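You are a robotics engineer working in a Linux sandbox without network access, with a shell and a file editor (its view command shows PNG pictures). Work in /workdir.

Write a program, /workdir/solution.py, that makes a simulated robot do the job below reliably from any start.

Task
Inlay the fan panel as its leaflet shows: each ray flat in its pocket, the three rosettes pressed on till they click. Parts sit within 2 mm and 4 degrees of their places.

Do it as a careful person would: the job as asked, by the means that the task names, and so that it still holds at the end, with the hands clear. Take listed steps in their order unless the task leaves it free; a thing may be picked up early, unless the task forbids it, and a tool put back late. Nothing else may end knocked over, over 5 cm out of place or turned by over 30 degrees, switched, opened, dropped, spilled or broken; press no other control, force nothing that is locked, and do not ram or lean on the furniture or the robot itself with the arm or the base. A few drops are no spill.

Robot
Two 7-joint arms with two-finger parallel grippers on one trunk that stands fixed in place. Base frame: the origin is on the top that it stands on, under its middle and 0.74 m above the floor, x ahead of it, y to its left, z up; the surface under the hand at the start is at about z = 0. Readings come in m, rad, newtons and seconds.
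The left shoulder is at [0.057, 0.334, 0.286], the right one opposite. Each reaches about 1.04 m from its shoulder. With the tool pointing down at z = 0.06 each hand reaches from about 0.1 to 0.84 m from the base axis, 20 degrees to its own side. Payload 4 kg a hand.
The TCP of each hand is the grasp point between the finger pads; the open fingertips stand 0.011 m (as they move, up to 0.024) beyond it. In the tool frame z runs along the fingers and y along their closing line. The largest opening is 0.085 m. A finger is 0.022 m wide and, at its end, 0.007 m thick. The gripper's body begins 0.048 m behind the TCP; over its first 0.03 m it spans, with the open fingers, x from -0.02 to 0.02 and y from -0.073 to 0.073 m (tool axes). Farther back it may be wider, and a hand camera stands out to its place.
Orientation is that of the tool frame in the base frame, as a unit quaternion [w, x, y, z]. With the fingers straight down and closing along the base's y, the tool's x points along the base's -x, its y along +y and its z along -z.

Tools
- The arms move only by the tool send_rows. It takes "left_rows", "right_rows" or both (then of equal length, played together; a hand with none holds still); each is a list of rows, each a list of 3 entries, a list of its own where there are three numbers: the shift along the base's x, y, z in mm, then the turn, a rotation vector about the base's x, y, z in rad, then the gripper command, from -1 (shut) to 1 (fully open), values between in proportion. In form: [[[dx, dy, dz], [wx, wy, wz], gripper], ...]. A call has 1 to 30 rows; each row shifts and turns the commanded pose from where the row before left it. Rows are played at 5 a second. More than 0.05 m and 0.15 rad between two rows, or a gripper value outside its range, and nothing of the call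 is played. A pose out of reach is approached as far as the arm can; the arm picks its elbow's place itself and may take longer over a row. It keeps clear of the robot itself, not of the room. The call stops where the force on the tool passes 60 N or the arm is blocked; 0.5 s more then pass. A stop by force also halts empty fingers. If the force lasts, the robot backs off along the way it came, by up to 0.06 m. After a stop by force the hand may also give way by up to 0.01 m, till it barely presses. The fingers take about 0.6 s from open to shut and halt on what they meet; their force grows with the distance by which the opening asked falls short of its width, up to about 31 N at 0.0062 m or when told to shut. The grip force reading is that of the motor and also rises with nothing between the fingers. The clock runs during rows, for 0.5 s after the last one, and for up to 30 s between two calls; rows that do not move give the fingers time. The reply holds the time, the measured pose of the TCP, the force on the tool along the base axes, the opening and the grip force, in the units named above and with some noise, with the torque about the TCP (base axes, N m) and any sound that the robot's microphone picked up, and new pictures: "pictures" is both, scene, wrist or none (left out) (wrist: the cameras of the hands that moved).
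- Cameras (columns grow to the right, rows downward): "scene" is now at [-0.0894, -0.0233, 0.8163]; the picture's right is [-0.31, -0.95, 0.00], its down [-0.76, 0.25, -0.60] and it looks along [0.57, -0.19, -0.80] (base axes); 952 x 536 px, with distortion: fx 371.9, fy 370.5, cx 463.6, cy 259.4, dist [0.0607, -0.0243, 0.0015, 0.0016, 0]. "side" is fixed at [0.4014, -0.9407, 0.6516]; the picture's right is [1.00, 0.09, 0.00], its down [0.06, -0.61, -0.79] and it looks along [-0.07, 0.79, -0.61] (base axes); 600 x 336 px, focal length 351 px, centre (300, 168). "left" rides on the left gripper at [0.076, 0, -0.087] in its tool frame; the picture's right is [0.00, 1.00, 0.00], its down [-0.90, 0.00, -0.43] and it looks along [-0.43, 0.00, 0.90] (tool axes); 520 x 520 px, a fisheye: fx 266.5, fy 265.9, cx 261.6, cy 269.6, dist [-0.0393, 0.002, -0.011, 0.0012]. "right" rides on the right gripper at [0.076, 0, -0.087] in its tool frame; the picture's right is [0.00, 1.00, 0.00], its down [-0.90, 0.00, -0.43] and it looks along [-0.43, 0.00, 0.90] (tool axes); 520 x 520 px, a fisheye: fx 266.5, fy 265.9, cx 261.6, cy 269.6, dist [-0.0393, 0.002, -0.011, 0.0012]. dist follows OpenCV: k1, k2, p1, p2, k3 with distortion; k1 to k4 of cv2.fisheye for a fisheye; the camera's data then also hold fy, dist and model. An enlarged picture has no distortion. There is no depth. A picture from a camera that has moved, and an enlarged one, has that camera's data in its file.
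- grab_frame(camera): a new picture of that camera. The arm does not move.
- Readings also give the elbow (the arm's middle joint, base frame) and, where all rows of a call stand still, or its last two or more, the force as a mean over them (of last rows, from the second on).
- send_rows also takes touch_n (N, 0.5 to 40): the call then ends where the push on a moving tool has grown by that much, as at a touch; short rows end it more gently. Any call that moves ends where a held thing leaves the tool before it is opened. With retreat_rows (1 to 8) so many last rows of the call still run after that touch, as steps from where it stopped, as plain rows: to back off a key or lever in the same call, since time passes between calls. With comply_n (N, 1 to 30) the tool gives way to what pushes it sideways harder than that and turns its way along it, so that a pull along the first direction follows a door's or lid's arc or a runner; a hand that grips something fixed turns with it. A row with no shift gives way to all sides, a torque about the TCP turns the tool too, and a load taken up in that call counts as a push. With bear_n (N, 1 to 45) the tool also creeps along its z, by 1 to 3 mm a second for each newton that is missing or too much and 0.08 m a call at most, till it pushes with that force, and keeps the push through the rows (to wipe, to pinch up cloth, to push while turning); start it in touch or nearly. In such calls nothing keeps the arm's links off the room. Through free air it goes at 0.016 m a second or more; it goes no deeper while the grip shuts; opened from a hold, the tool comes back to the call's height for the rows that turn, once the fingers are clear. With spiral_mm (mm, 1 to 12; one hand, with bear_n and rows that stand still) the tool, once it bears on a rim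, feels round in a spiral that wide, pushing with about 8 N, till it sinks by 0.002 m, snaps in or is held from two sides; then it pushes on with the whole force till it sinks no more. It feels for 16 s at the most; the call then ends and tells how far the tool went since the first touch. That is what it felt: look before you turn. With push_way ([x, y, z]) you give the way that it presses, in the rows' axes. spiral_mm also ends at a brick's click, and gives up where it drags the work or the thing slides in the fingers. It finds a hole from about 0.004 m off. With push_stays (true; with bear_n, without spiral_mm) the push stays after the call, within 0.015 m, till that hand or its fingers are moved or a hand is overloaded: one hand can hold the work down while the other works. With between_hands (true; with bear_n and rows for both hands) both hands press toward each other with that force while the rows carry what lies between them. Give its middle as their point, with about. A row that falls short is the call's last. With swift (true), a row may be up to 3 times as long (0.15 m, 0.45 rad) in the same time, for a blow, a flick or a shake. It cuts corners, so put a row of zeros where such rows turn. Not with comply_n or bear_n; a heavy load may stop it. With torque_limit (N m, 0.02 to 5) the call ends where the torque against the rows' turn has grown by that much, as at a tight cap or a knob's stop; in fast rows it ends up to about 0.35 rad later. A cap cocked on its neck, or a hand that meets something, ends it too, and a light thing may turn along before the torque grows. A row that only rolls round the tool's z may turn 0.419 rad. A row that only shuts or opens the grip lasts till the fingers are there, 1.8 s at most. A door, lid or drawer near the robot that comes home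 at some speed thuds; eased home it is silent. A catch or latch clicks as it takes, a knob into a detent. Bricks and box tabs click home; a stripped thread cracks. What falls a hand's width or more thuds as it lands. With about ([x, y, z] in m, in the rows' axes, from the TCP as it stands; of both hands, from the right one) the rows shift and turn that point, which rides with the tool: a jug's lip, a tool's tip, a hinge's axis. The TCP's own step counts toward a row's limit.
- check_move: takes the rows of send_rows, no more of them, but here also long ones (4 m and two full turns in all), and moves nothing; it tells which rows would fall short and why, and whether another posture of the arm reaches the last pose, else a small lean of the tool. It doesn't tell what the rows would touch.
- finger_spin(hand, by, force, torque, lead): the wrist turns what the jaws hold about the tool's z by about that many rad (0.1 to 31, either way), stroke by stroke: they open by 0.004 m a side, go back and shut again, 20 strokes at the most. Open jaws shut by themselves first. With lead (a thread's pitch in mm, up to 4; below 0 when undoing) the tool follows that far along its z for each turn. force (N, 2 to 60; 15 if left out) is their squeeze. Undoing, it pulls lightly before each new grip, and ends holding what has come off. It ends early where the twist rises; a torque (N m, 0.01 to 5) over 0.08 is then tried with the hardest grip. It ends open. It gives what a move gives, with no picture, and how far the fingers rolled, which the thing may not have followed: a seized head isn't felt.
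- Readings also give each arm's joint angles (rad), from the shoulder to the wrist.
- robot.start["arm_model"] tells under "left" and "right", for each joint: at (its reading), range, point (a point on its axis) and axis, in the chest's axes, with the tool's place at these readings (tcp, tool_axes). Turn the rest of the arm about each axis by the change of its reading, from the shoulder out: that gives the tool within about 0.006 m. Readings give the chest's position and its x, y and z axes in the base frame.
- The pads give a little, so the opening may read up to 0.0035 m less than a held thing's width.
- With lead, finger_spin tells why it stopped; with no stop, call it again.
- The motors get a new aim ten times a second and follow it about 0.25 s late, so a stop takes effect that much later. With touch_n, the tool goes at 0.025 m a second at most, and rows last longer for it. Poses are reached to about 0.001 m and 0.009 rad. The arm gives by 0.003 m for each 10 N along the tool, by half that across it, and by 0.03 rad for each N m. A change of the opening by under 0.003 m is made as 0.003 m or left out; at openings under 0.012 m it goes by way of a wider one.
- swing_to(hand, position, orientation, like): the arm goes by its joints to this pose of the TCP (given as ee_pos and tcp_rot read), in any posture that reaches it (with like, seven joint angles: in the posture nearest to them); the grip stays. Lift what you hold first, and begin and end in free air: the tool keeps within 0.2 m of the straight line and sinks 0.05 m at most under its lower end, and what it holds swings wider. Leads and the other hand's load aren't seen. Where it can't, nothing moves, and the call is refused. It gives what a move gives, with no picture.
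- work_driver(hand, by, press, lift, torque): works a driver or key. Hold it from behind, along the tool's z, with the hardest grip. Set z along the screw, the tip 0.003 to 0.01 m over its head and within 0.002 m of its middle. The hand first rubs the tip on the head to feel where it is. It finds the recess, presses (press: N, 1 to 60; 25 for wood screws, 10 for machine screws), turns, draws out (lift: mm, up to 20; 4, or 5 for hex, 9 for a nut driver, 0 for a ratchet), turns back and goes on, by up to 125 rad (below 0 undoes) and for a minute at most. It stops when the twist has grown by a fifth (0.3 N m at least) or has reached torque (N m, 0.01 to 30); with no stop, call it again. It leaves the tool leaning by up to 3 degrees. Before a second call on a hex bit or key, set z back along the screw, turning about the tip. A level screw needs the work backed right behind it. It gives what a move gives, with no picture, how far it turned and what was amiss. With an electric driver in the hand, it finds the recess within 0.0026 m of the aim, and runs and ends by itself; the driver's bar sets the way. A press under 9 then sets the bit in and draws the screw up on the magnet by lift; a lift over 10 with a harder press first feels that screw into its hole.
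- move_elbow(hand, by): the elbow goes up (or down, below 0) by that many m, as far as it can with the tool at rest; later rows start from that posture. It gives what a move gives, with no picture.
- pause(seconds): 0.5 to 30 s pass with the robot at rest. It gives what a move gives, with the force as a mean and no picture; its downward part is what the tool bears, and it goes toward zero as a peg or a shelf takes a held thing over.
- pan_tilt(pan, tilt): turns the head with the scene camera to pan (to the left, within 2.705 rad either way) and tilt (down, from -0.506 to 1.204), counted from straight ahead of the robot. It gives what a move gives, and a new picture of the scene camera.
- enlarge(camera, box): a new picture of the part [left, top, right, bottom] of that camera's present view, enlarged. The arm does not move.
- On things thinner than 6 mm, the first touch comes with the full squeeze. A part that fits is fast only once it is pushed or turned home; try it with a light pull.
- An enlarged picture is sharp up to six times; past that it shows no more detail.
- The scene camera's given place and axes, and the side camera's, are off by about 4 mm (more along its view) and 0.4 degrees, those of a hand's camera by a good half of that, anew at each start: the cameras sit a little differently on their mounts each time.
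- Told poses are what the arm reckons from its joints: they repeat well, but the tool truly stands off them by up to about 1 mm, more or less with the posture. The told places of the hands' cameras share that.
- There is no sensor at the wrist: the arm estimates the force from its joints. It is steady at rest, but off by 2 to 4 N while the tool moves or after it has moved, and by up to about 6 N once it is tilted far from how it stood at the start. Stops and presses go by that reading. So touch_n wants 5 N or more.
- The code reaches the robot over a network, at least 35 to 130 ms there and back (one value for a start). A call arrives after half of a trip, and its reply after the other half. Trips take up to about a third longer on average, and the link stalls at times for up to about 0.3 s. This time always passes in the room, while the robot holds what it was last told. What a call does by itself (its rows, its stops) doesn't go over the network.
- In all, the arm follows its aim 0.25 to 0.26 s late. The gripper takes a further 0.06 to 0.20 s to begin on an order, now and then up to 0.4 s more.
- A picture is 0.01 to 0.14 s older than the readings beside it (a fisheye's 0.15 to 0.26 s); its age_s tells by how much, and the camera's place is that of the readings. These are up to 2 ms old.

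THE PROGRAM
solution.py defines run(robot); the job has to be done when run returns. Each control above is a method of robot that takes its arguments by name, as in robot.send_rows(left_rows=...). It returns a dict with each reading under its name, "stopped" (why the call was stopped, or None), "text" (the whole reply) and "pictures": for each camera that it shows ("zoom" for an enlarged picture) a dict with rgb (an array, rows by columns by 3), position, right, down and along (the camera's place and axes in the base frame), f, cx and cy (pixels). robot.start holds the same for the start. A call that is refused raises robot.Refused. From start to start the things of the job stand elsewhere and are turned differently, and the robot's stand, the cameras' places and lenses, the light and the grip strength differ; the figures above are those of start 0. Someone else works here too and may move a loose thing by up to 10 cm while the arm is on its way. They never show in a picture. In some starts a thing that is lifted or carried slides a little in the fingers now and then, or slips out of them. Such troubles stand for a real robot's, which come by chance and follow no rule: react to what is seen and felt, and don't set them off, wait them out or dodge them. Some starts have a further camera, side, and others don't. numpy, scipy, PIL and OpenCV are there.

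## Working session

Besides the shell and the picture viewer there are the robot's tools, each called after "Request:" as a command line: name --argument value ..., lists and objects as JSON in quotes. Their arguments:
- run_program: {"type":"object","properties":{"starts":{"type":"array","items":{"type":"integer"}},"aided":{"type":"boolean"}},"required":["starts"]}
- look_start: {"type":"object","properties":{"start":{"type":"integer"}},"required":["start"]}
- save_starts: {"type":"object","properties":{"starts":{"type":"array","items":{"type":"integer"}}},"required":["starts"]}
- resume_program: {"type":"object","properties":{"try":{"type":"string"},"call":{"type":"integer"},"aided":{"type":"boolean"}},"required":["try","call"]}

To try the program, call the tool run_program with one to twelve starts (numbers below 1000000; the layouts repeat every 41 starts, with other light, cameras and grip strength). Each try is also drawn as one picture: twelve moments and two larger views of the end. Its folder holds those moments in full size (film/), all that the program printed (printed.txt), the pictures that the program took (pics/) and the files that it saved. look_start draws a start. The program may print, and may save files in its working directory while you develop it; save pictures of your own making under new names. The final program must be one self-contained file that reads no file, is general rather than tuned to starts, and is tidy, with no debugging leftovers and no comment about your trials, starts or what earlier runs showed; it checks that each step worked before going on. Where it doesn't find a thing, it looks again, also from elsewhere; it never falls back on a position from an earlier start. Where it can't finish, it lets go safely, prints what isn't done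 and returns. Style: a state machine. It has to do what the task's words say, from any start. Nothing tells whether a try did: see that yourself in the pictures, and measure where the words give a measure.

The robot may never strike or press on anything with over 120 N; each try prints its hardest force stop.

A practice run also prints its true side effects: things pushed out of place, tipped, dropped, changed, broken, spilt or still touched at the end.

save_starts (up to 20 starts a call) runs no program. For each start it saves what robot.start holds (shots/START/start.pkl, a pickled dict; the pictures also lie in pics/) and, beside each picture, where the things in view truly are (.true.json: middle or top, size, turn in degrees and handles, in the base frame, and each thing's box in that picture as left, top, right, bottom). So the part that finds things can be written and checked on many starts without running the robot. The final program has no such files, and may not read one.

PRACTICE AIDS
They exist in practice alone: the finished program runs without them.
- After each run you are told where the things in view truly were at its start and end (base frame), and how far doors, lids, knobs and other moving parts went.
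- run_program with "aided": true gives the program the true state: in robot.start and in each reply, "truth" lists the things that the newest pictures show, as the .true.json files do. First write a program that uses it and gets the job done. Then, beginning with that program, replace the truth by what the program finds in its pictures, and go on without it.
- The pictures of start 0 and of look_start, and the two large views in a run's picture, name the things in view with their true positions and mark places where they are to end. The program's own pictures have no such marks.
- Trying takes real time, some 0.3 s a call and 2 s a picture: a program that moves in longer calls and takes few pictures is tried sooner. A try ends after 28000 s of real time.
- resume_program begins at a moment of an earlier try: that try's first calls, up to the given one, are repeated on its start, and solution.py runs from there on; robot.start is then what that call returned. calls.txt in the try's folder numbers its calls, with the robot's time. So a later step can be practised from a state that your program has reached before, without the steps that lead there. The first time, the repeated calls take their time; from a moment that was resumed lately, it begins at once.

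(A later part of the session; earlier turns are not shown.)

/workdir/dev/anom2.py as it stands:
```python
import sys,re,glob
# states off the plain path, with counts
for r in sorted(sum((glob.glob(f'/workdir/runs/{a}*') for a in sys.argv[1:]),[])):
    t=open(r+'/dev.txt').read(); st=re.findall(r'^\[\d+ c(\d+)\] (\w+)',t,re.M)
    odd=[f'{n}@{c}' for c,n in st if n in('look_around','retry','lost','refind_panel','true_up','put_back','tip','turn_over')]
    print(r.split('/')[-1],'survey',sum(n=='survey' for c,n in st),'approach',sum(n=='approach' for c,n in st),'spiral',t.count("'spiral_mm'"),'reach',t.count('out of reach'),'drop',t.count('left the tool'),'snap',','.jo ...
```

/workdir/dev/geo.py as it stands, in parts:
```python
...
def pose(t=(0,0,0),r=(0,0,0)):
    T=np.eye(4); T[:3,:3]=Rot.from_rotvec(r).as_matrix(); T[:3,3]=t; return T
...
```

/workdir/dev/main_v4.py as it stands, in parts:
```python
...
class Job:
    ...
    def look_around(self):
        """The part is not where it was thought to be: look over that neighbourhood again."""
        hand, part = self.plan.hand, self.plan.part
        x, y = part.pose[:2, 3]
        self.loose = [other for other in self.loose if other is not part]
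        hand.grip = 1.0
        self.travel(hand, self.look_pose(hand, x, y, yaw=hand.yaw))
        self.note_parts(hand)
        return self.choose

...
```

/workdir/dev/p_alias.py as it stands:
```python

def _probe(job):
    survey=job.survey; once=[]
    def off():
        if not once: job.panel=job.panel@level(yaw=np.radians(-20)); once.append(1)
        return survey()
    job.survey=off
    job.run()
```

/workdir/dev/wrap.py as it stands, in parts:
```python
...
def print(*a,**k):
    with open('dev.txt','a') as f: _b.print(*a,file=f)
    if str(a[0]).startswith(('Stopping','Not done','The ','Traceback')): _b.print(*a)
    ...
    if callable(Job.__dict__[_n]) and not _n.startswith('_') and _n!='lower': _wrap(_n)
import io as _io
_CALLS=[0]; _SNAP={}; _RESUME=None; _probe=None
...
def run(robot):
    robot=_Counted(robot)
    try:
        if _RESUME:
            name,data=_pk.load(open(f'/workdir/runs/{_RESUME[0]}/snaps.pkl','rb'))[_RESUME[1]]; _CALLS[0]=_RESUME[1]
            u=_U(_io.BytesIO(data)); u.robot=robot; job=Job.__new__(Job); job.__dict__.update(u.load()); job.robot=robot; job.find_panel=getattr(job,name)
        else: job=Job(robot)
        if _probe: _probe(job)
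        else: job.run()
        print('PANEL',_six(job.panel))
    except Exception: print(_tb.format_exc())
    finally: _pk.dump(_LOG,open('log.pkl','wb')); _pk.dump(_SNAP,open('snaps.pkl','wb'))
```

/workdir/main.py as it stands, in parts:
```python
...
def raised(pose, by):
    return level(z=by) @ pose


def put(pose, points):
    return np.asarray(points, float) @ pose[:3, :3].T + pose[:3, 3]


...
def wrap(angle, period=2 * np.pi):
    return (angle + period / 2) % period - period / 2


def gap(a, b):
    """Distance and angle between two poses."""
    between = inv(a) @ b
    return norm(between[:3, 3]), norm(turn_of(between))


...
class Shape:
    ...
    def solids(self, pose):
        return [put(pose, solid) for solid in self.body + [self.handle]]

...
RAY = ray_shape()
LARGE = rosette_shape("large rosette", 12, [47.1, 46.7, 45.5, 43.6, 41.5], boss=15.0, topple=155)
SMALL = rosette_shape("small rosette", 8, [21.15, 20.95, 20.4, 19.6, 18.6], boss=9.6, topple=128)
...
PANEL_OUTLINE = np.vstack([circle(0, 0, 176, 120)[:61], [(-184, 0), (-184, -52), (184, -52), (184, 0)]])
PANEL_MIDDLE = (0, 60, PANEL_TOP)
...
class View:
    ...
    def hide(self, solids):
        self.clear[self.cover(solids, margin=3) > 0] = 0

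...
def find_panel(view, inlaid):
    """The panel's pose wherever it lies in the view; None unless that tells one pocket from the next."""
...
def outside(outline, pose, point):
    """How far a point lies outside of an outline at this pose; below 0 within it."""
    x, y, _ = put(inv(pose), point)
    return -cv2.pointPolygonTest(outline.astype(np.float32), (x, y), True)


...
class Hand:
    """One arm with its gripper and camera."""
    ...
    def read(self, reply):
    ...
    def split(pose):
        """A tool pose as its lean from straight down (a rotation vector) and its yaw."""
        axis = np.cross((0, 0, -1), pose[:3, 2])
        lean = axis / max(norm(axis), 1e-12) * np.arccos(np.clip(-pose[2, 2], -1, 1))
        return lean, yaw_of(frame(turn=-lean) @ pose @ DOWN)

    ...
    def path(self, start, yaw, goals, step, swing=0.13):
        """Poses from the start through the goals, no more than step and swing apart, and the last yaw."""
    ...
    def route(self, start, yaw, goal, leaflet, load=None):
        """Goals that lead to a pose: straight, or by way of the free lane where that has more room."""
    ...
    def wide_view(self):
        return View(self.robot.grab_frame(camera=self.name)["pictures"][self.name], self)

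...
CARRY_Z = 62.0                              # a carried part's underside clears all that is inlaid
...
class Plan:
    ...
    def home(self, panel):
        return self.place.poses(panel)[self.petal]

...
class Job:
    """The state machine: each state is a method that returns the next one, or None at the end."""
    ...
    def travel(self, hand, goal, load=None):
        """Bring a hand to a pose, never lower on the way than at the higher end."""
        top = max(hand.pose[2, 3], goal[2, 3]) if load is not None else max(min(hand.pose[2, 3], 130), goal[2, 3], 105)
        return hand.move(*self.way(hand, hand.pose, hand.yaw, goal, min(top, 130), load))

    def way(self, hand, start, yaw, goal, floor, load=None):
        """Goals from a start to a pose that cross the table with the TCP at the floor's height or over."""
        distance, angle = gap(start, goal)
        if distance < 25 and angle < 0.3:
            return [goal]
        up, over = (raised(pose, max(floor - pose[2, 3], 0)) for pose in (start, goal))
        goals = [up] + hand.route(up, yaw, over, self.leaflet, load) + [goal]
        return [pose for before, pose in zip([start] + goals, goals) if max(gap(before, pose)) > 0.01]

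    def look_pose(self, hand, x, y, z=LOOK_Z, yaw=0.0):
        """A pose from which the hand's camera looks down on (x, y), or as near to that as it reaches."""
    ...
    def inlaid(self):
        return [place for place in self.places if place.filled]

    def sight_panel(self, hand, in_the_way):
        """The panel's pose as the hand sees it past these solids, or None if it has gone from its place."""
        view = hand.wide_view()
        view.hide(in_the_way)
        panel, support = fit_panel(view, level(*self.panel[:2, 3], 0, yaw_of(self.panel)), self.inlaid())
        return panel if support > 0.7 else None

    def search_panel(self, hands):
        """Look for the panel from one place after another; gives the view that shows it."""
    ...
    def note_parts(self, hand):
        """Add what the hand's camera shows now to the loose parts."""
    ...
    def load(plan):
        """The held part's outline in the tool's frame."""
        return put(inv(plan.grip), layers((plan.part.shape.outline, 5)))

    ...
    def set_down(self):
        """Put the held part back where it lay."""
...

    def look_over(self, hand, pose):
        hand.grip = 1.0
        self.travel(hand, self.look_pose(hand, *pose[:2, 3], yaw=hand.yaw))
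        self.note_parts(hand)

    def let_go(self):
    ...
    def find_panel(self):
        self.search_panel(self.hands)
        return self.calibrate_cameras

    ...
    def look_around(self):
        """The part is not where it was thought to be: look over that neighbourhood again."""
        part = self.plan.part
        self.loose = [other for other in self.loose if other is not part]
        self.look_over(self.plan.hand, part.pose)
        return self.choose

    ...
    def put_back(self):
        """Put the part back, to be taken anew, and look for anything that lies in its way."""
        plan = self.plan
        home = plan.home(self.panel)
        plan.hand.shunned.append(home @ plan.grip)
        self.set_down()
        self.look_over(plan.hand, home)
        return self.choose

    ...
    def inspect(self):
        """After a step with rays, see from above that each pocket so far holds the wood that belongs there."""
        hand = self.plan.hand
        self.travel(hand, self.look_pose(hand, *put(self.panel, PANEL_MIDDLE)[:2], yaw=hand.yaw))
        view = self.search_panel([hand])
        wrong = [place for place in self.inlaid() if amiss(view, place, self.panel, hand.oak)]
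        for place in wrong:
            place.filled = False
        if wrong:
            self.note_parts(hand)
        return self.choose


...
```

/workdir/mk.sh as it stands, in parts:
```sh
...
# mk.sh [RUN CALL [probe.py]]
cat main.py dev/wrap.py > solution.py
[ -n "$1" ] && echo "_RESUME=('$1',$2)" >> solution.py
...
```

```bash
cd /workdir && python3 dev/anom2.py 043 | cut -c1-400; grep -E "^\[.*(approach|inspect|refind|retry|put_back|survey|look_ar|lost)|panel|fan|amiss|parts|spiral" runs/043_start32/dev.txt | head -90 | cut -c1-170
```

```text
043_start29 survey 1 approach 6 spiral 5 reach 0 drop 0 snap  retry@47 retry@58 retry@65 retry@72 put_back@73 retry@151 retry@162 retry@169 retry@180 put_back@181 retry@209 retry@216 retry@223 retry@234 put_back@235 retry@260 retry@271 retry@278 Stopping: the walnut ray in pocket 1 won't go home Not done: walnut ray in pocket 1, lime ray in pocket 2, cherry ray in pocket 3, lime ray in pocket 4, l
043_start32 survey 1 approach 16 spiral 0 reach 1 drop 0 snap 22,22,18 refind_panel@98 retry@100 look_around@177 refind_panel@327 retry@329
[0 c0] find_panel 
      fan [239.6, -105.7, -2.1, -0.1, 0.1, -106.2] [0.88, 0.88, 0.88]
    #0 find panel None
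      fan [238.8, -105.3, -2.3, 0.3, -0.1, -86.2] [0.94, 0.77, 0.75]
    #1 find panel [238.8, -105.3, -2.3, 0.3, -0.1, -86.2]
      fan [238.7, -105.5, -1.9, 0.1, -0.2, -86.2] [0.98, 0.8, 0.79]
      fan [236.3, -103.9, -3.0, 0.0, -0.5, -86.2] [0.99, 0.86, 0.81]
      fan [238.4, -100.8, -2.0, 0.1, -0.4, -86.1] [0.96, 0.81, 0.8]
      fan [238.6, -102.3, -3.5, -0.3, -0.1, -86.3] [0.97, 0.79, 0.78]
      fan [239.5, -101.3, -3.6, -0.1, -0.2, -86.4] [0.99, 0.87, 0.83]
      fan [239.2, -99.4, -4.5, 0.3, -0.4, -86.3] [0.97, 0.81, 0.8]
[45 c19] survey leaflet [ 536.845 -107.155    0.   ]
    #8 parts [('wr', 352, 191, 0.96), ('wr', 521, 246, 0.94), ('wr', 352, 191, 0.95), ('lr', 292, 189, 0.97), ('cr', 231, 187, 0.99), ('ws', 338, 312, 0.96), ('ws', 250, 
    #9 parts [('wr', 352, 191, 0.99), ('wr', 526, 245, 0.86), ('lr', 412, 193, 0.99), ('cr', 231, 186, 0.89), ('ws', 337, 311, 0.95), ('ws', 250, 295, 0.92)]
    #10 parts [('wr', 388, -453, 0.9), ('lr', 210, -368, 0.84), ('lr', 540, -402, 0.85), ('cr', 315, -384, 0.99), ('cl', 243, -565, 0.99)]
    #11 parts [('wr', 389, -453, 0.99), ('lr', 543, -402, 0.87), ('cr', 314, -384, 0.73), ('cl', 242, -566, 1.0)]
[86 c34] approach left walnut ray in pocket 9 cost 28 from [521. 246.   9.] lean 8
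    #19 panel sup 0.87 [238.6, -100.2, -0.1, -0.0, 0.0, -106.2]
    #21 panel sup 0.86 [238.7, -100.5, -0.0, 0.0, -0.0, -106.3]
[122 c59] approach right walnut ray in pocket 5 cost 25 from [ 389. -453.    9.] lean 0
    #26 panel sup 0.82 [239.1, -102.5, -0.0, 0.0, -0.0, -106.3]
    #28 panel sup 0.82 [239.3, -102.3, -0.1, 0.0, 0.0, -106.3]
[163 c86] approach left walnut ray in pocket 1 cost 20 from [352. 191.   9.] lean 10
    #34 panel sup 0.63 [238.5, -100.5, -0.0, -0.0, 0.0, -106.3]
[178 c98] refind_panel 
      fan [238.7, -101.1, -0.4, -0.0, -0.0, -86.3] [0.76, 0.57, 0.49]
    #35 find panel [238.7, -101.1, -0.4, -0.0, -0.0, -86.3]
[180 c100] retry 
    #37 panel sup 0.89 [238.3, -100.3, -0.0, 0.0, 0.0, -86.3]
    #39 panel sup 0.90 [238.4, -100.2, -0.1, 0.0, 0.0, -86.3]
[196 c114] inspect 
      fan [238.5, -100.8, -0.9, 0.0, -0.1, -86.3] [0.95, 0.82, 0.74]
    #40 find panel [238.5, -100.8, -0.9, 0.0, -0.1, -86.3]
      amiss False walnut ray in pocket 1 -8.6
      amiss True walnut ray in pocket 5 7.9
      amiss True walnut ray in pocket 9 5.8
    #41 parts [('wr', 334, -129, 0.97), ('wr', 284, -12, 0.96), ('wr', 334, -129, 0.97), ('wr', 283, -13, 0.85)]
[210 c120] approach right walnut ray in pocket 5 cost 2 from [ 334. -129.   22.] lean 0
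    #49 panel sup 0.93 [239.1, -102.5, -0.0, 0.0, -0.0, -86.3]
    #51 panel sup 0.88 [239.3, -102.1, 0.1, 0.1, -0.1, -86.3]
[245 c145] approach left walnut ray in pocket 9 cost 1 from [284. -12.  26.] lean 0
    #59 panel sup 0.94 [238.9, -100.2, -0.1, -0.0, 0.0, -86.3]
    #61 panel sup 0.95 [238.6, -100.3, 0.0, 0.0, 0.0, -86.3]
[276 c168] inspect 
      fan [238.7, -100.8, -0.7, -0.0, -0.2, -86.3] [0.96, 0.78, 0.76]
    #62 find panel [238.7, -100.8, -0.7, -0.0, -0.2, -86.3]
      amiss False walnut ray in pocket 1 -11.2
      amiss False walnut ray in pocket 5 -12.0
      amiss False walnut ray in pocket 9 -6.9
[286 c173] approach right cherry ray in pocket 3 cost 12 from [ 315. -384.    6.] lean 0
[290 c177] look_around 
    #68 parts [('lr', 542, -400, 0.89), ('lr', 210, -369, 0.9), ('cr', 367, -458, 0.99), ('cl', 242, -566, 0.99)]
[299 c180] approach right cherry ray in pocket 3 cost 12 from [ 367. -458.    6.] lean 0
    #73 panel sup 0.97 [239.4, -102.9, 0.0, 0.0, -0.1, -86.3]
    #75 panel sup 0.86 [239.1, -102.6, -0.1, 0.0, -0.0, -86.3]
[330 c205] approach left cherry ray in pocket 7 cost 11 from [231. 187.   8.] lean 5
    #80 panel sup 0.91 [238.3, -100.3, -0.0, 0.0, 0.0, -86.3]
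    #82 panel sup 0.82 [238.4, -100.3, 0.0, 0.0, 0.0, -86.3]
[364 c230] inspect 
      fan [238.5, -100.6, -0.9, -0.1, -0.0, -86.3] [0.91, 0.64, 0.64]
    #83 find panel [238.5, -100.6, -0.9, -0.1, -0.0, -86.3]
      amiss False walnut ray in pocket 1 -8.0
      amiss False cherry ray in pocket 3 -15.2
      amiss False walnut ray in pocket 5 -9.0
      amiss False cherry ray in pocket 7 -14.9
      amiss False walnut ray in pocket 9 -3.4
[365 c233] approach left lime ray in pocket 8 cost 36 from [412. 193.   8.] lean 0
    #88 panel sup 0.89 [238.4, -100.2, -0.1, 0.0, 0.0, -86.3]
    #90 panel sup 0.85 [238.4, -100.4, -0.1, 0.0, 0.0, -86.3]
[391 c256] approach left lime ray in pocket 6 cost 34 from [292. 189.   4.] lean 0
    #95 panel sup 0.91 [238.2, -100.1, -0.1, 0.0, 0.0, -86.3]
    #97 panel sup 0.84 [238.2, -100.2, -0.0, 0.0, 0.0, -86.3]
[423 c281] approach right lime ray in pocket 2 cost 33 from [ 542. -400.    8.] lean 8
    #108 panel sup 0.93 [238.2, -102.8, -0.1, 0.0, 0.0, -86.2]
    #110 panel sup 0.98 [238.0, -102.7, -0.1, 0.0, 0.0, -86.2]
[461 c308] approach left lime ray in pocket 4 cost 29 from [ 210. -369.    5.] lean 10
[476 c314] approach right lime ray in pocket 4 cost 34 from [ 210. -369.    5.] lean 26
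    #116 panel sup 0.18 [243.7, -105.1, 0.0, -0.0, -0.0, -84.2]
[497 c327] refind_panel 
      fan [244.7, -81.3, -1.1, 0.6, -0.3, -82.2] [0.79, 0.48, 0.43]
    #117 find panel [244.7, -81.3, -1.1, 0.6, -0.3, -82.2]
[500 c329] retry 
    #119 panel sup 0.97 [245.5, -80.8, 0.0, 0.0, -0.0, -82.1]
    #121 panel sup 0.91 [245.1, -80.6, -0.0, 0.0, -0.0, -82.1]
[516 c344] inspect 
      fan [244.7, -80.7, -0.1, 0.0, -0.1, -82.1] [0.97, 0.63, 0.6]
    #122 find panel [244.7, -80.7, -0.1, 0.0, -0.1, -82.1]
      amiss False walnut ray in pocket 1 -10.0
      amiss False lime ray in pocket 2 -11.1
      amiss False cherry ray in pocket 3 -15.0
```

```bash
cd /workdir && awk '/^\[455|^\[461 c308/{f=1} /^\[500/{f=0} f' runs/043_start32/dev.txt | cut -c1-420; sed -n '303,328p' runs/043_start32/calls.txt; ls runs/043_start32/film
```

```text
[461 c308] approach left lime ray in pocket 4 cost 29 from [ 210. -369.    5.] lean 10
    send l {} -> None [ 184.4 -306.5  131. ] F [ 1.  -0.2  0.8] {}
      ['left hand out of reach, approached as far as the arm can: row 12 (row 12: the arm would meet the other arm; short by 0.007 m and 0.0 rad)', "left joints allow a turn about the tool's z of: [0.0, -4.363]"]
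      move False [ 1.1  6.1 28.3] [0. 0. 0.] ('to', array([ 183., -313.,  103.]), [1.051, 0.96, -0.621, 1.07, 0.417, 1.112, 0.632])
[476 c313] choose 
[476 c314] approach right lime ray in pocket 4 cost 34 from [ 210. -369.    5.] lean 26
        truth-est [-0.8  0.3  0.7] yaw 53.0 tilt 0
    #111 ray sup 0.98 moved [3.1, -0.6, 3.5, 0.0, -0.0, -0.1] at [ 211.8 -367.3    8.8] yaw 53.4 tilt 0.0 w 37.9
        truth-est [-0.5  0.2  1.6] yaw 53.0 tilt 0
    #112 ray sup 1.00 moved [-0.1, 0.3, -0.9, -0.1, -0.1, 0.0] at [ 211.5 -367.2    7.9] yaw 53.4 tilt 0.1 w 37.9
      tone lime [ 0.15 -0.12 -0.22]
[482 c319] grasp 
    send r {'touch_n': 8} -> None [ 228.5 -343.9   46.7] F [ 0.3 -0.8 -1.3] {}
        truth-est [-0.1  0.4  1.4] yaw 53.0 tilt 0
    #113 ray sup 0.99 moved [-0.8, -0.2, 0.2, 0.0, -0.1, 0.1] at [ 211.1 -367.4    8.1] yaw 53.3 tilt 0.1 w 19.7
[487 c323] carry 
        truth-est [ 3.8 -0.4  6.1] yaw -18.0 tilt 14
    #114 ray sup 0.51 moved [-2.6, 0.8, 1.3, 0.0, 0.3, -2.8] at [ 331.2 -128.6   63.4] yaw -19.0 tilt 0.3 w 19.7
        truth-est [-0.9  1.   0.6] yaw -18.0 tilt 14
    #115 ray sup 0.88 moved [-0.4, 0.8, 7.1, -0.0, 13.5, -1.7] at [ 333.3 -129.2   69.2] yaw -18.0 tilt 13.5 w 19.7
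[497 c326] align 
    #116 panel sup 0.18 [243.7, -105.1, 0.0, -0.0, -0.0, -84.2]
[497 c327] refind_panel 
      fan [244.7, -81.3, -1.1, 0.6, -0.3, -82.2] [0.79, 0.48, 0.43]
    #117 find panel [244.7, -81.3, -1.1, 0.6, -0.3, -82.2]
303 454.2 s send_rows
304 457.6 s send_rows
305 460.9 s swing_to
306 461.0 s check_move
307 461.0 s check_move
308 461.1 s check_move
309 464.7 s send_rows
310 467.6 s send_rows
311 471.4 s send_rows
312 475.1 s send_rows
313 476.3 s swing_to
314 476.4 s check_move
315 480.2 s send_rows
316 480.3 s enlarge
317 482.0 s send_rows
318 482.1 s enlarge
319 482.4 s check_move
320 483.8 s send_rows
321 485.3 s send_rows
322 486.9 s send_rows
323 486.9 s enlarge
324 492.3 s send_rows
325 497.4 s send_rows
326 497.5 s enlarge
327 498.6 s grab_frame
328 500.1 s send_rows
00_0s.png
01_28s.png
02_59s.png
03_90s.png
04_122s.png
05_160s.png
06_207s.png
07_263s.png
08_333s.png
09_434s.png
10_540s.png
11_635s.png
```

```bash
cd /workdir && cat > dev/t_dip.py <<'EOF'
import sys,glob,io,pickle; sys.path.insert(0,'/workdir')
src=open('main.py').read()+open('dev/wrap.py').read().split('import io as _io')[0][:0]
exec(src)
class U(pickle.Unpickler):
    def persistent_load(s,p):
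        return {'shape':lambda n:{x.name:x for x in (RAY,LARGE,SMALL)}[n],'robot':lambda n:None,'view':lambda n:None,'class':lambda n:globals()[n],'img':lambda n:np.zeros(n,np.uint8)}[p[0]](p[1])
N=0
for d in sorted(sum((glob.glob(f'runs/{a}*') for a in sys.argv[1:]),[])):
    S=pickle.load(open(d+'/snaps.pkl','rb')); keys=sorted(S)
    for i,c in enumerate(keys):
        name,data=S[c]
        if name!='carry': continue
        job=Job.__new__(Job); job.__dict__.update(U(io.BytesIO(data)).load()); plan=job.plan; hand=plan.hand; home=plan.home(job.panel)
        goal=raised(home,CARRY_Z-home[2,3])@plan.grip; load=job.load(plan)
        goals=job.way(hand,hand.pose,hand.yaw,goal,min(max(hand.pose[2,3],goal[2,3]),130),load)
        if len(goals)<2: continue
        N+=1
        poses,yaw=hand.path(goals[0],hand.yaw,goals[1:],35)
        low=min(put(p,load)[:,2].min() for p in poses)-5
        over=[z for p in poses for x,y,z in put(p,load) if outside(PANEL_OUTLINE,job.panel,(x,y,0))<0]
        if low<55: print(d[5:],c,plan.place.name,'lean %.0f turn %.0f low %.0f over panel %.0f'%(np.degrees(norm(Hand.split(plan.pick)[0])),np.degrees(yaw-hand.yaw),low,min(over)-5),'->',S[keys[i+1]][0],'top %.0f'%max(p[2,3] for p in poses))
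print(N)
EOF
export OMP_NUM_THREADS=1 OPENBLAS_NUM_THREADS=1; python3 dev/t_dip.py 039 040 041 042 043
```

```text
039_start10 139 cherry ray in pocket 3 lean 10 turn -138 low 52 over panel 53 -> align top 100
039_start10 190 lime ray in pocket 4 lean 9 turn 5 low 53 over panel 60 -> align top 100
039_start11 42 walnut ray in pocket 9 lean 7 turn 4 low 54 over panel 59 -> align top 100
039_start11 145 cherry ray in pocket 3 lean 9 turn -220 low 44 over panel 44 -> align top 101
039_start14 255 lime ray in pocket 4 lean 15 turn -107 low 53 over panel 54 -> align top 100
039_start16 269 large rosette lean 10 turn 10 low 55 over panel 60 -> align top 95
039_start17 94 walnut ray in pocket 9 lean 9 turn -135 low 52 over panel 60 -> align top 99
039_start17 146 cherry ray in pocket 7 lean 15 turn -236 low 32 over panel 32 -> align top 101
039_start17 269 large rosette lean 10 turn 14 low 55 over panel 60 -> align top 94
040_start14 139 cherry ray in pocket 7 lean 5 turn -229 low 52 over panel 52 -> align top 100
040_start16 267 large rosette lean 10 turn 10 low 55 over panel 60 -> align top 95
040_start19 142 cherry ray in pocket 7 lean 5 turn -232 low 52 over panel 52 -> align top 99
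040_start19 269 large rosette lean 13 turn -41 low 54 over panel 59 -> align top 96
040_start21 144 cherry ray in pocket 7 lean 5 turn -231 low 52 over panel 52 -> align top 100
040_start22 41 walnut ray in pocket 9 lean 7 turn -99 low 53 over panel 61 -> align top 99
040_start22 148 cherry ray in pocket 7 lean 15 turn -232 low 33 over panel 33 -> align top 100
040_start23 148 cherry ray in pocket 7 lean 15 turn -139 low 48 over panel 50 -> align top 100
040_start23 221 lime ray in pocket 8 lean 19 turn -113 low 51 over panel 55 -> align top 99
041_start24 64 walnut ray in pocket 9 lean 6 turn -179 low 53 over panel 60 -> align top 98
041_start24 185 lime ray in pocket 6 lean 7 turn 91 low 55 over panel 62 -> align top 99
041_start24 294 large rosette lean 10 turn -11 low 54 over panel 60 -> align top 96
041_start25 162 cherry ray in pocket 7 lean 15 turn -228 low 33 over panel 33 -> align top 101
041_start26 191 lime ray in pocket 4 lean 23 turn 171 low 44 over panel 57 -> align top 98
041_start26 263 large rosette lean 18 turn -3 low 54 over panel 60 -> align top 97
041_start27 276 lime ray in pocket 4 lean 10 turn 252 low 40 over panel 40 -> align top 100
041_start28 154 cherry ray in pocket 7 lean 15 turn -235 low 32 over panel 32 -> align top 101
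041_start29 143 cherry ray in pocket 3 lean 15 turn -205 low 36 over panel 37 -> align top 100
041_start31 140 cherry ray in pocket 7 lean 5 turn -234 low 52 over panel 52 -> align top 99
042_start32 41 walnut ray in pocket 9 lean 7 turn -130 low 53 over panel 62 -> align top 99
042_start32 149 cherry ray in pocket 7 lean 5 turn -229 low 52 over panel 52 -> align top 99
042_start33 150 cherry ray in pocket 7 lean 5 turn -224 low 52 over panel 52 -> align top 100
042_start33 274 large rosette lean 7 turn 11 low 53 over panel 58 -> align top 97
042_start36 147 cherry ray in pocket 7 lean 15 turn -229 low 33 over panel 33 -> align top 100
042_start37 149 cherry ray in pocket 7 lean 15 turn -227 low 33 over panel 33 -> align top 101
042_start39 147 cherry ray in pocket 7 lean 20 turn -233 low 23 over panel 23 -> align top 101
042_start42 239 lime ray in pocket 2 lean 26 turn -144 low 52 over panel 59 -> align top 103
042_start42 261 large rosette lean 12 turn 9 low 55 over panel 60 -> align top 95
043_start29 254 walnut ray in pocket 1 lean 15 turn 94 low 55 over panel 55 -> align top 100
043_start32 43 walnut ray in pocket 9 lean 7 turn -130 low 53 over panel 62 -> align top 98
043_start32 215 cherry ray in pocket 7 lean 5 turn -229 low 52 over panel 52 -> align top 99
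043_start32 323 lime ray in pocket 4 lean 26 turn 291 low 5 over panel 5 -> align top 101
368
```

```bash
cd /workdir && python3 - <<'EOF'
s=open('main.py').read()
def rep(a,b):
    global s
    assert s.count(a)==1,(s.count(a),a)
    s=s.replace(a,b)
rep('''        """Goals from a start to a pose that cross the table with the TCP at the floor's height or over."""
''','''        """Goals from a start to a pose that cross the table with the TCP at the floor's height or over.

        A load tilts while a leaning hand turns, so the way is raised by as much as its end would dip.
        """
''')
rep('''        goals = [up] + hand.route(up, yaw, over, self.leaflet, load) + [goal]
        return [pose for before, pose in zip([start] + goals, goals) if max(gap(before, pose)) > 0.01]
''','''        across, dip = hand.route(up, yaw, over, self.leaflet, load), 0.0
        if load is not None:
            dip = CARRY_Z - min(put(pose, load)[:, 2].min() for pose in hand.path(up, yaw, across, 400)[0])
        goals = [raised(pose, max(dip, 0)) for pose in [up] + across] + [goal]
        return [pose for before, pose in zip([start] + goals, goals) if max(gap(before, pose)) > 0.01]
''')
rep('''                view = hand.wide_view()
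                panel = find_panel(view, self.inlaid())
''','''                view = hand.wide_view()
                view.hide(self.plan.part.shape.solids(self.plan.held) if self.holding else [])
                panel = find_panel(view, self.inlaid())
''')
rep('''    def look_over(self, hand, pose):
        hand.grip = 1.0
        self.travel(hand, self.look_pose(hand, *pose[:2, 3], yaw=hand.yaw))
        self.note_parts(hand)
''','''    def look_over(self, hand, point):
        self.travel(hand, self.look_pose(hand, *point[:2], yaw=hand.yaw))
''')
rep('''        part = self.plan.part
        self.loose = [other for other in self.loose if other is not part]
        self.look_over(self.plan.hand, part.pose)
''','''        hand, part = self.plan.hand, self.plan.part
        self.loose = [other for other in self.loose if other is not part]
        hand.grip = 1.0
        self.look_over(hand, part.pose[:3, 3])
        self.note_parts(hand)
''')
rep('''        """Put the part back, to be taken anew, and look for anything that lies in its way."""
        plan = self.plan
        home = plan.home(self.panel)
        plan.hand.shunned.append(home @ plan.grip)
        self.set_down()
        self.look_over(plan.hand, home)
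''','''        """Put the part back, to be taken anew, and look at the panel and for anything that lies on it."""
        plan = self.plan
        hand = plan.hand
        hand.shunned.append(plan.home(self.panel) @ plan.grip)
        self.set_down()
        self.look_over(hand, put(self.panel, PANEL_MIDDLE))
        self.search_panel([hand])
        self.note_parts(hand)
''')
rep('''        self.travel(hand, self.look_pose(hand, *put(self.panel, PANEL_MIDDLE)[:2], yaw=hand.yaw))
        view = self.search_panel''','''        self.look_over(hand, put(self.panel, PANEL_MIDDLE))
        view = self.search_panel''')
open('main.py','w').write(s)
EOF
export OMP_NUM_THREADS=1 OPENBLAS_NUM_THREADS=1; python3 dev/t_dip.py 041 042 043; cat main.py dev/wrap.py dev/p_alias.py > solution.py
```

```text
221
```

Request:
run_program --starts '[32,29]' --aided true

```text
start 32: the program ran to its end; ended at 644 s after 428 calls; force stops 0; side effects: none; picture: runs/044_start32/film.png
truly, at the start (base frame, m): fan panel middle [0.299, -0.098, 0.021], turned -86.0 degrees; walnut ray middle [0.351, 0.191, 0.021], turned -88.0 degrees; lime ray middle [0.211, -0.367, 0.021], turned 53.0 degrees; cherry ray middle [0.231, 0.187, 0.021], turned -88.0 degrees; lime ray middle [0.411, 0.192, 0.021], turned 92.0 degrees; walnut ray middle [0.388, -0.451, 0.021], turned 84.0 degrees; lime ray middle [0.545, -0.4, 0.017], turned 14.0 degrees; cherry ray middle [0.315, -0.383, 0.021], turned -90.0 degrees; lime ray middle [0.291, 0.188, 0.021], turned 92.0 degrees; walnut ray middle [0.525, 0.244, 0.018], turned -166.0 degrees; large rosette middle [0.243, -0.564, 0.019], turned -100.0 degrees; small rosette middle [0.251, 0.294, 0.02], turned -59.0 degrees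; small rosette middle [0.337, 0.31, 0.02], turned -88.0 degrees; fan panel leaflet middle [0.634, -0.098, 0.133], turned -90.0 degrees; ray board middle [0.35, 0.235, 0.005], turned -88.0 degrees; rosette board middle [0.355, -0.435, 0.005], turned -90.0 degrees
truly, at the end (base frame, m): fan panel middle [0.3, -0.098, 0.021], turned -86.0 degrees; walnut ray middle [0.262, -0.199, 0.032], turned -76.0 degrees; lime ray middle [0.334, -0.129, 0.032], turned -16.0 degrees; cherry ray middle [0.311, -0.033, 0.032], turned 44.0 degrees; lime ray middle [0.283, -0.012, 0.032], turned 64.0 degrees; walnut ray middle [0.338, -0.095, 0.032], turned 3.0 degrees; lime ray middle [0.294, -0.185, 0.032], turned -56.0 degrees; cherry ray middle [0.319, -0.161, 0.032], turned -36.0 degrees; lime ray middle [0.33, -0.061, 0.032], turned 24.0 degrees; walnut ray middle [0.25, -0.003, 0.032], turned 83.0 degrees; large rosette middle [0.238, -0.102, 0.043], turned -116.0 degrees; small rosette middle [0.222, -0.261, 0.039], turned -41.0 degrees; small rosette middle [0.201, 0.054, 0.039], turned -86.0 degrees; orange t-shirt middle [0.291, 0.477, 0.043], its own corners (two of the hem, then the upper outer ends) [[0.3, 0.383, 0.004], [0.274, 0.487, 0.002], [0.419, 0.397, 0.011], [0.225, 0.412, 0.001]], the middle of its top edge [0.324, 0.587, 0.004], 12% lying open; rosette board middle [0.355, -0.435, 0.005], turned -90.0 degrees; duster middle [0.557, 0.442, 0.018], its own corners [[0.616, 0.499, 0.003], [0.659, 0.422, 0.007], [0.42, 0.39, 0.001], [0.588, 0.515, 0.009]], 31% lying open
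The fan panel is inlaid.

start 29: the program ran to its end; ended at 609 s after 413 calls; force stops 0; side effects: none; picture: runs/044_start29/film.png
truly, at the start (base frame, m): fan panel middle [0.272, -0.024, 0.021], turned 15.0 degrees; walnut ray middle [0.355, 0.24, 0.021], turned -90.0 degrees; lime ray middle [0.245, -0.333, 0.021], turned 90.0 degrees; cherry ray middle [0.235, 0.24, 0.021], turned -90.0 degrees; lime ray middle [0.415, 0.24, 0.021], turned 90.0 degrees; walnut ray middle [0.385, -0.333, 0.021], turned 90.0 degrees; lime ray middle [0.518, -0.372, 0.021], turned -150.0 degrees; cherry ray middle [0.315, -0.333, 0.021], turned -90.0 degrees; lime ray middle [0.295, 0.24, 0.021], turned 90.0 degrees; walnut ray middle [0.513, 0.237, 0.02], turned 53.0 degrees; large rosette middle [0.242, -0.485, 0.02], turned 70.0 degrees; small rosette middle [0.255, 0.36, 0.02], turned -90.0 degrees; small rosette middle [0.408, 0.347, 0.02], turned 18.0 degrees; ray board middle [0.355, 0.285, 0.005], turned -90.0 degrees; fan panel leaflet middle [0.63, -0.069, 0.133], turned -91.0 degrees
truly, at the end (base frame, m): fan panel middle [0.272, -0.024, 0.021], turned 15.0 degrees; walnut ray middle [0.378, -0.043, 0.032], turned 24.0 degrees; lime ray middle [0.358, -0.014, 0.032], turned 45.0 degrees; cherry ray middle [0.33, 0.006, 0.032], turned 65.0 degrees; lime ray middle [0.231, -0.001, 0.032], turned 125.0 degrees; walnut ray middle [0.188, -0.092, 0.032], turned -176.0 degrees; lime ray middle [0.191, -0.057, 0.032], turned 165.0 degrees; cherry ray middle [0.206, -0.026, 0.032], turned 145.0 degrees; lime ray middle [0.297, 0.016, 0.032], turned 85.0 degrees; walnut ray middle [0.262, 0.013, 0.032], turned 104.0 degrees;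 large rosette middle [0.287, -0.084, 0.043], turned 75.0 degrees; small rosette middle [0.447, -0.07, 0.039], turned -121.0 degrees; small rosette middle [0.141, -0.149, 0.039], turned 14.0 degrees; orange t-shirt middle [0.291, 0.527, 0.043], its own corners (two of the hem, then the upper outer ends) [[0.3, 0.433, 0.004], [0.274, 0.537, 0.002], [0.419, 0.447, 0.011], [0.225, 0.462, 0.001]], the middle of its top edge [0.324, 0.637, 0.004], 12% lying open; duster middle [0.557, 0.492, 0.018], its own corners [[0.616, 0.549, 0.003], [0.659, 0.472, 0.007], [0.42, 0.44, 0.001], [0.587, 0.565, 0.009]], 31% lying open; rosette board middle [0.355, -0.385, 0.005], turned -90.0 degrees
The fan panel is inlaid.
```

```bash
cd /workdir && python3 dev/anom2.py 044 2>&1 | tail -40; wc -l main.py; ls runs | tail -5
```

```text
044_start29 survey 1 approach 13 spiral 1 reach 0 drop 0 snap 26,22,22 retry@47 retry@54 retry@61 retry@72 put_back@73 retry@125
044_start32 survey 1 approach 15 spiral 1 reach 1 drop 0 snap 26,18,22 retry@49 refind_panel@105 retry@109
1481 main.py
042_start42
043_start29
043_start32
044_start29
044_start32
```

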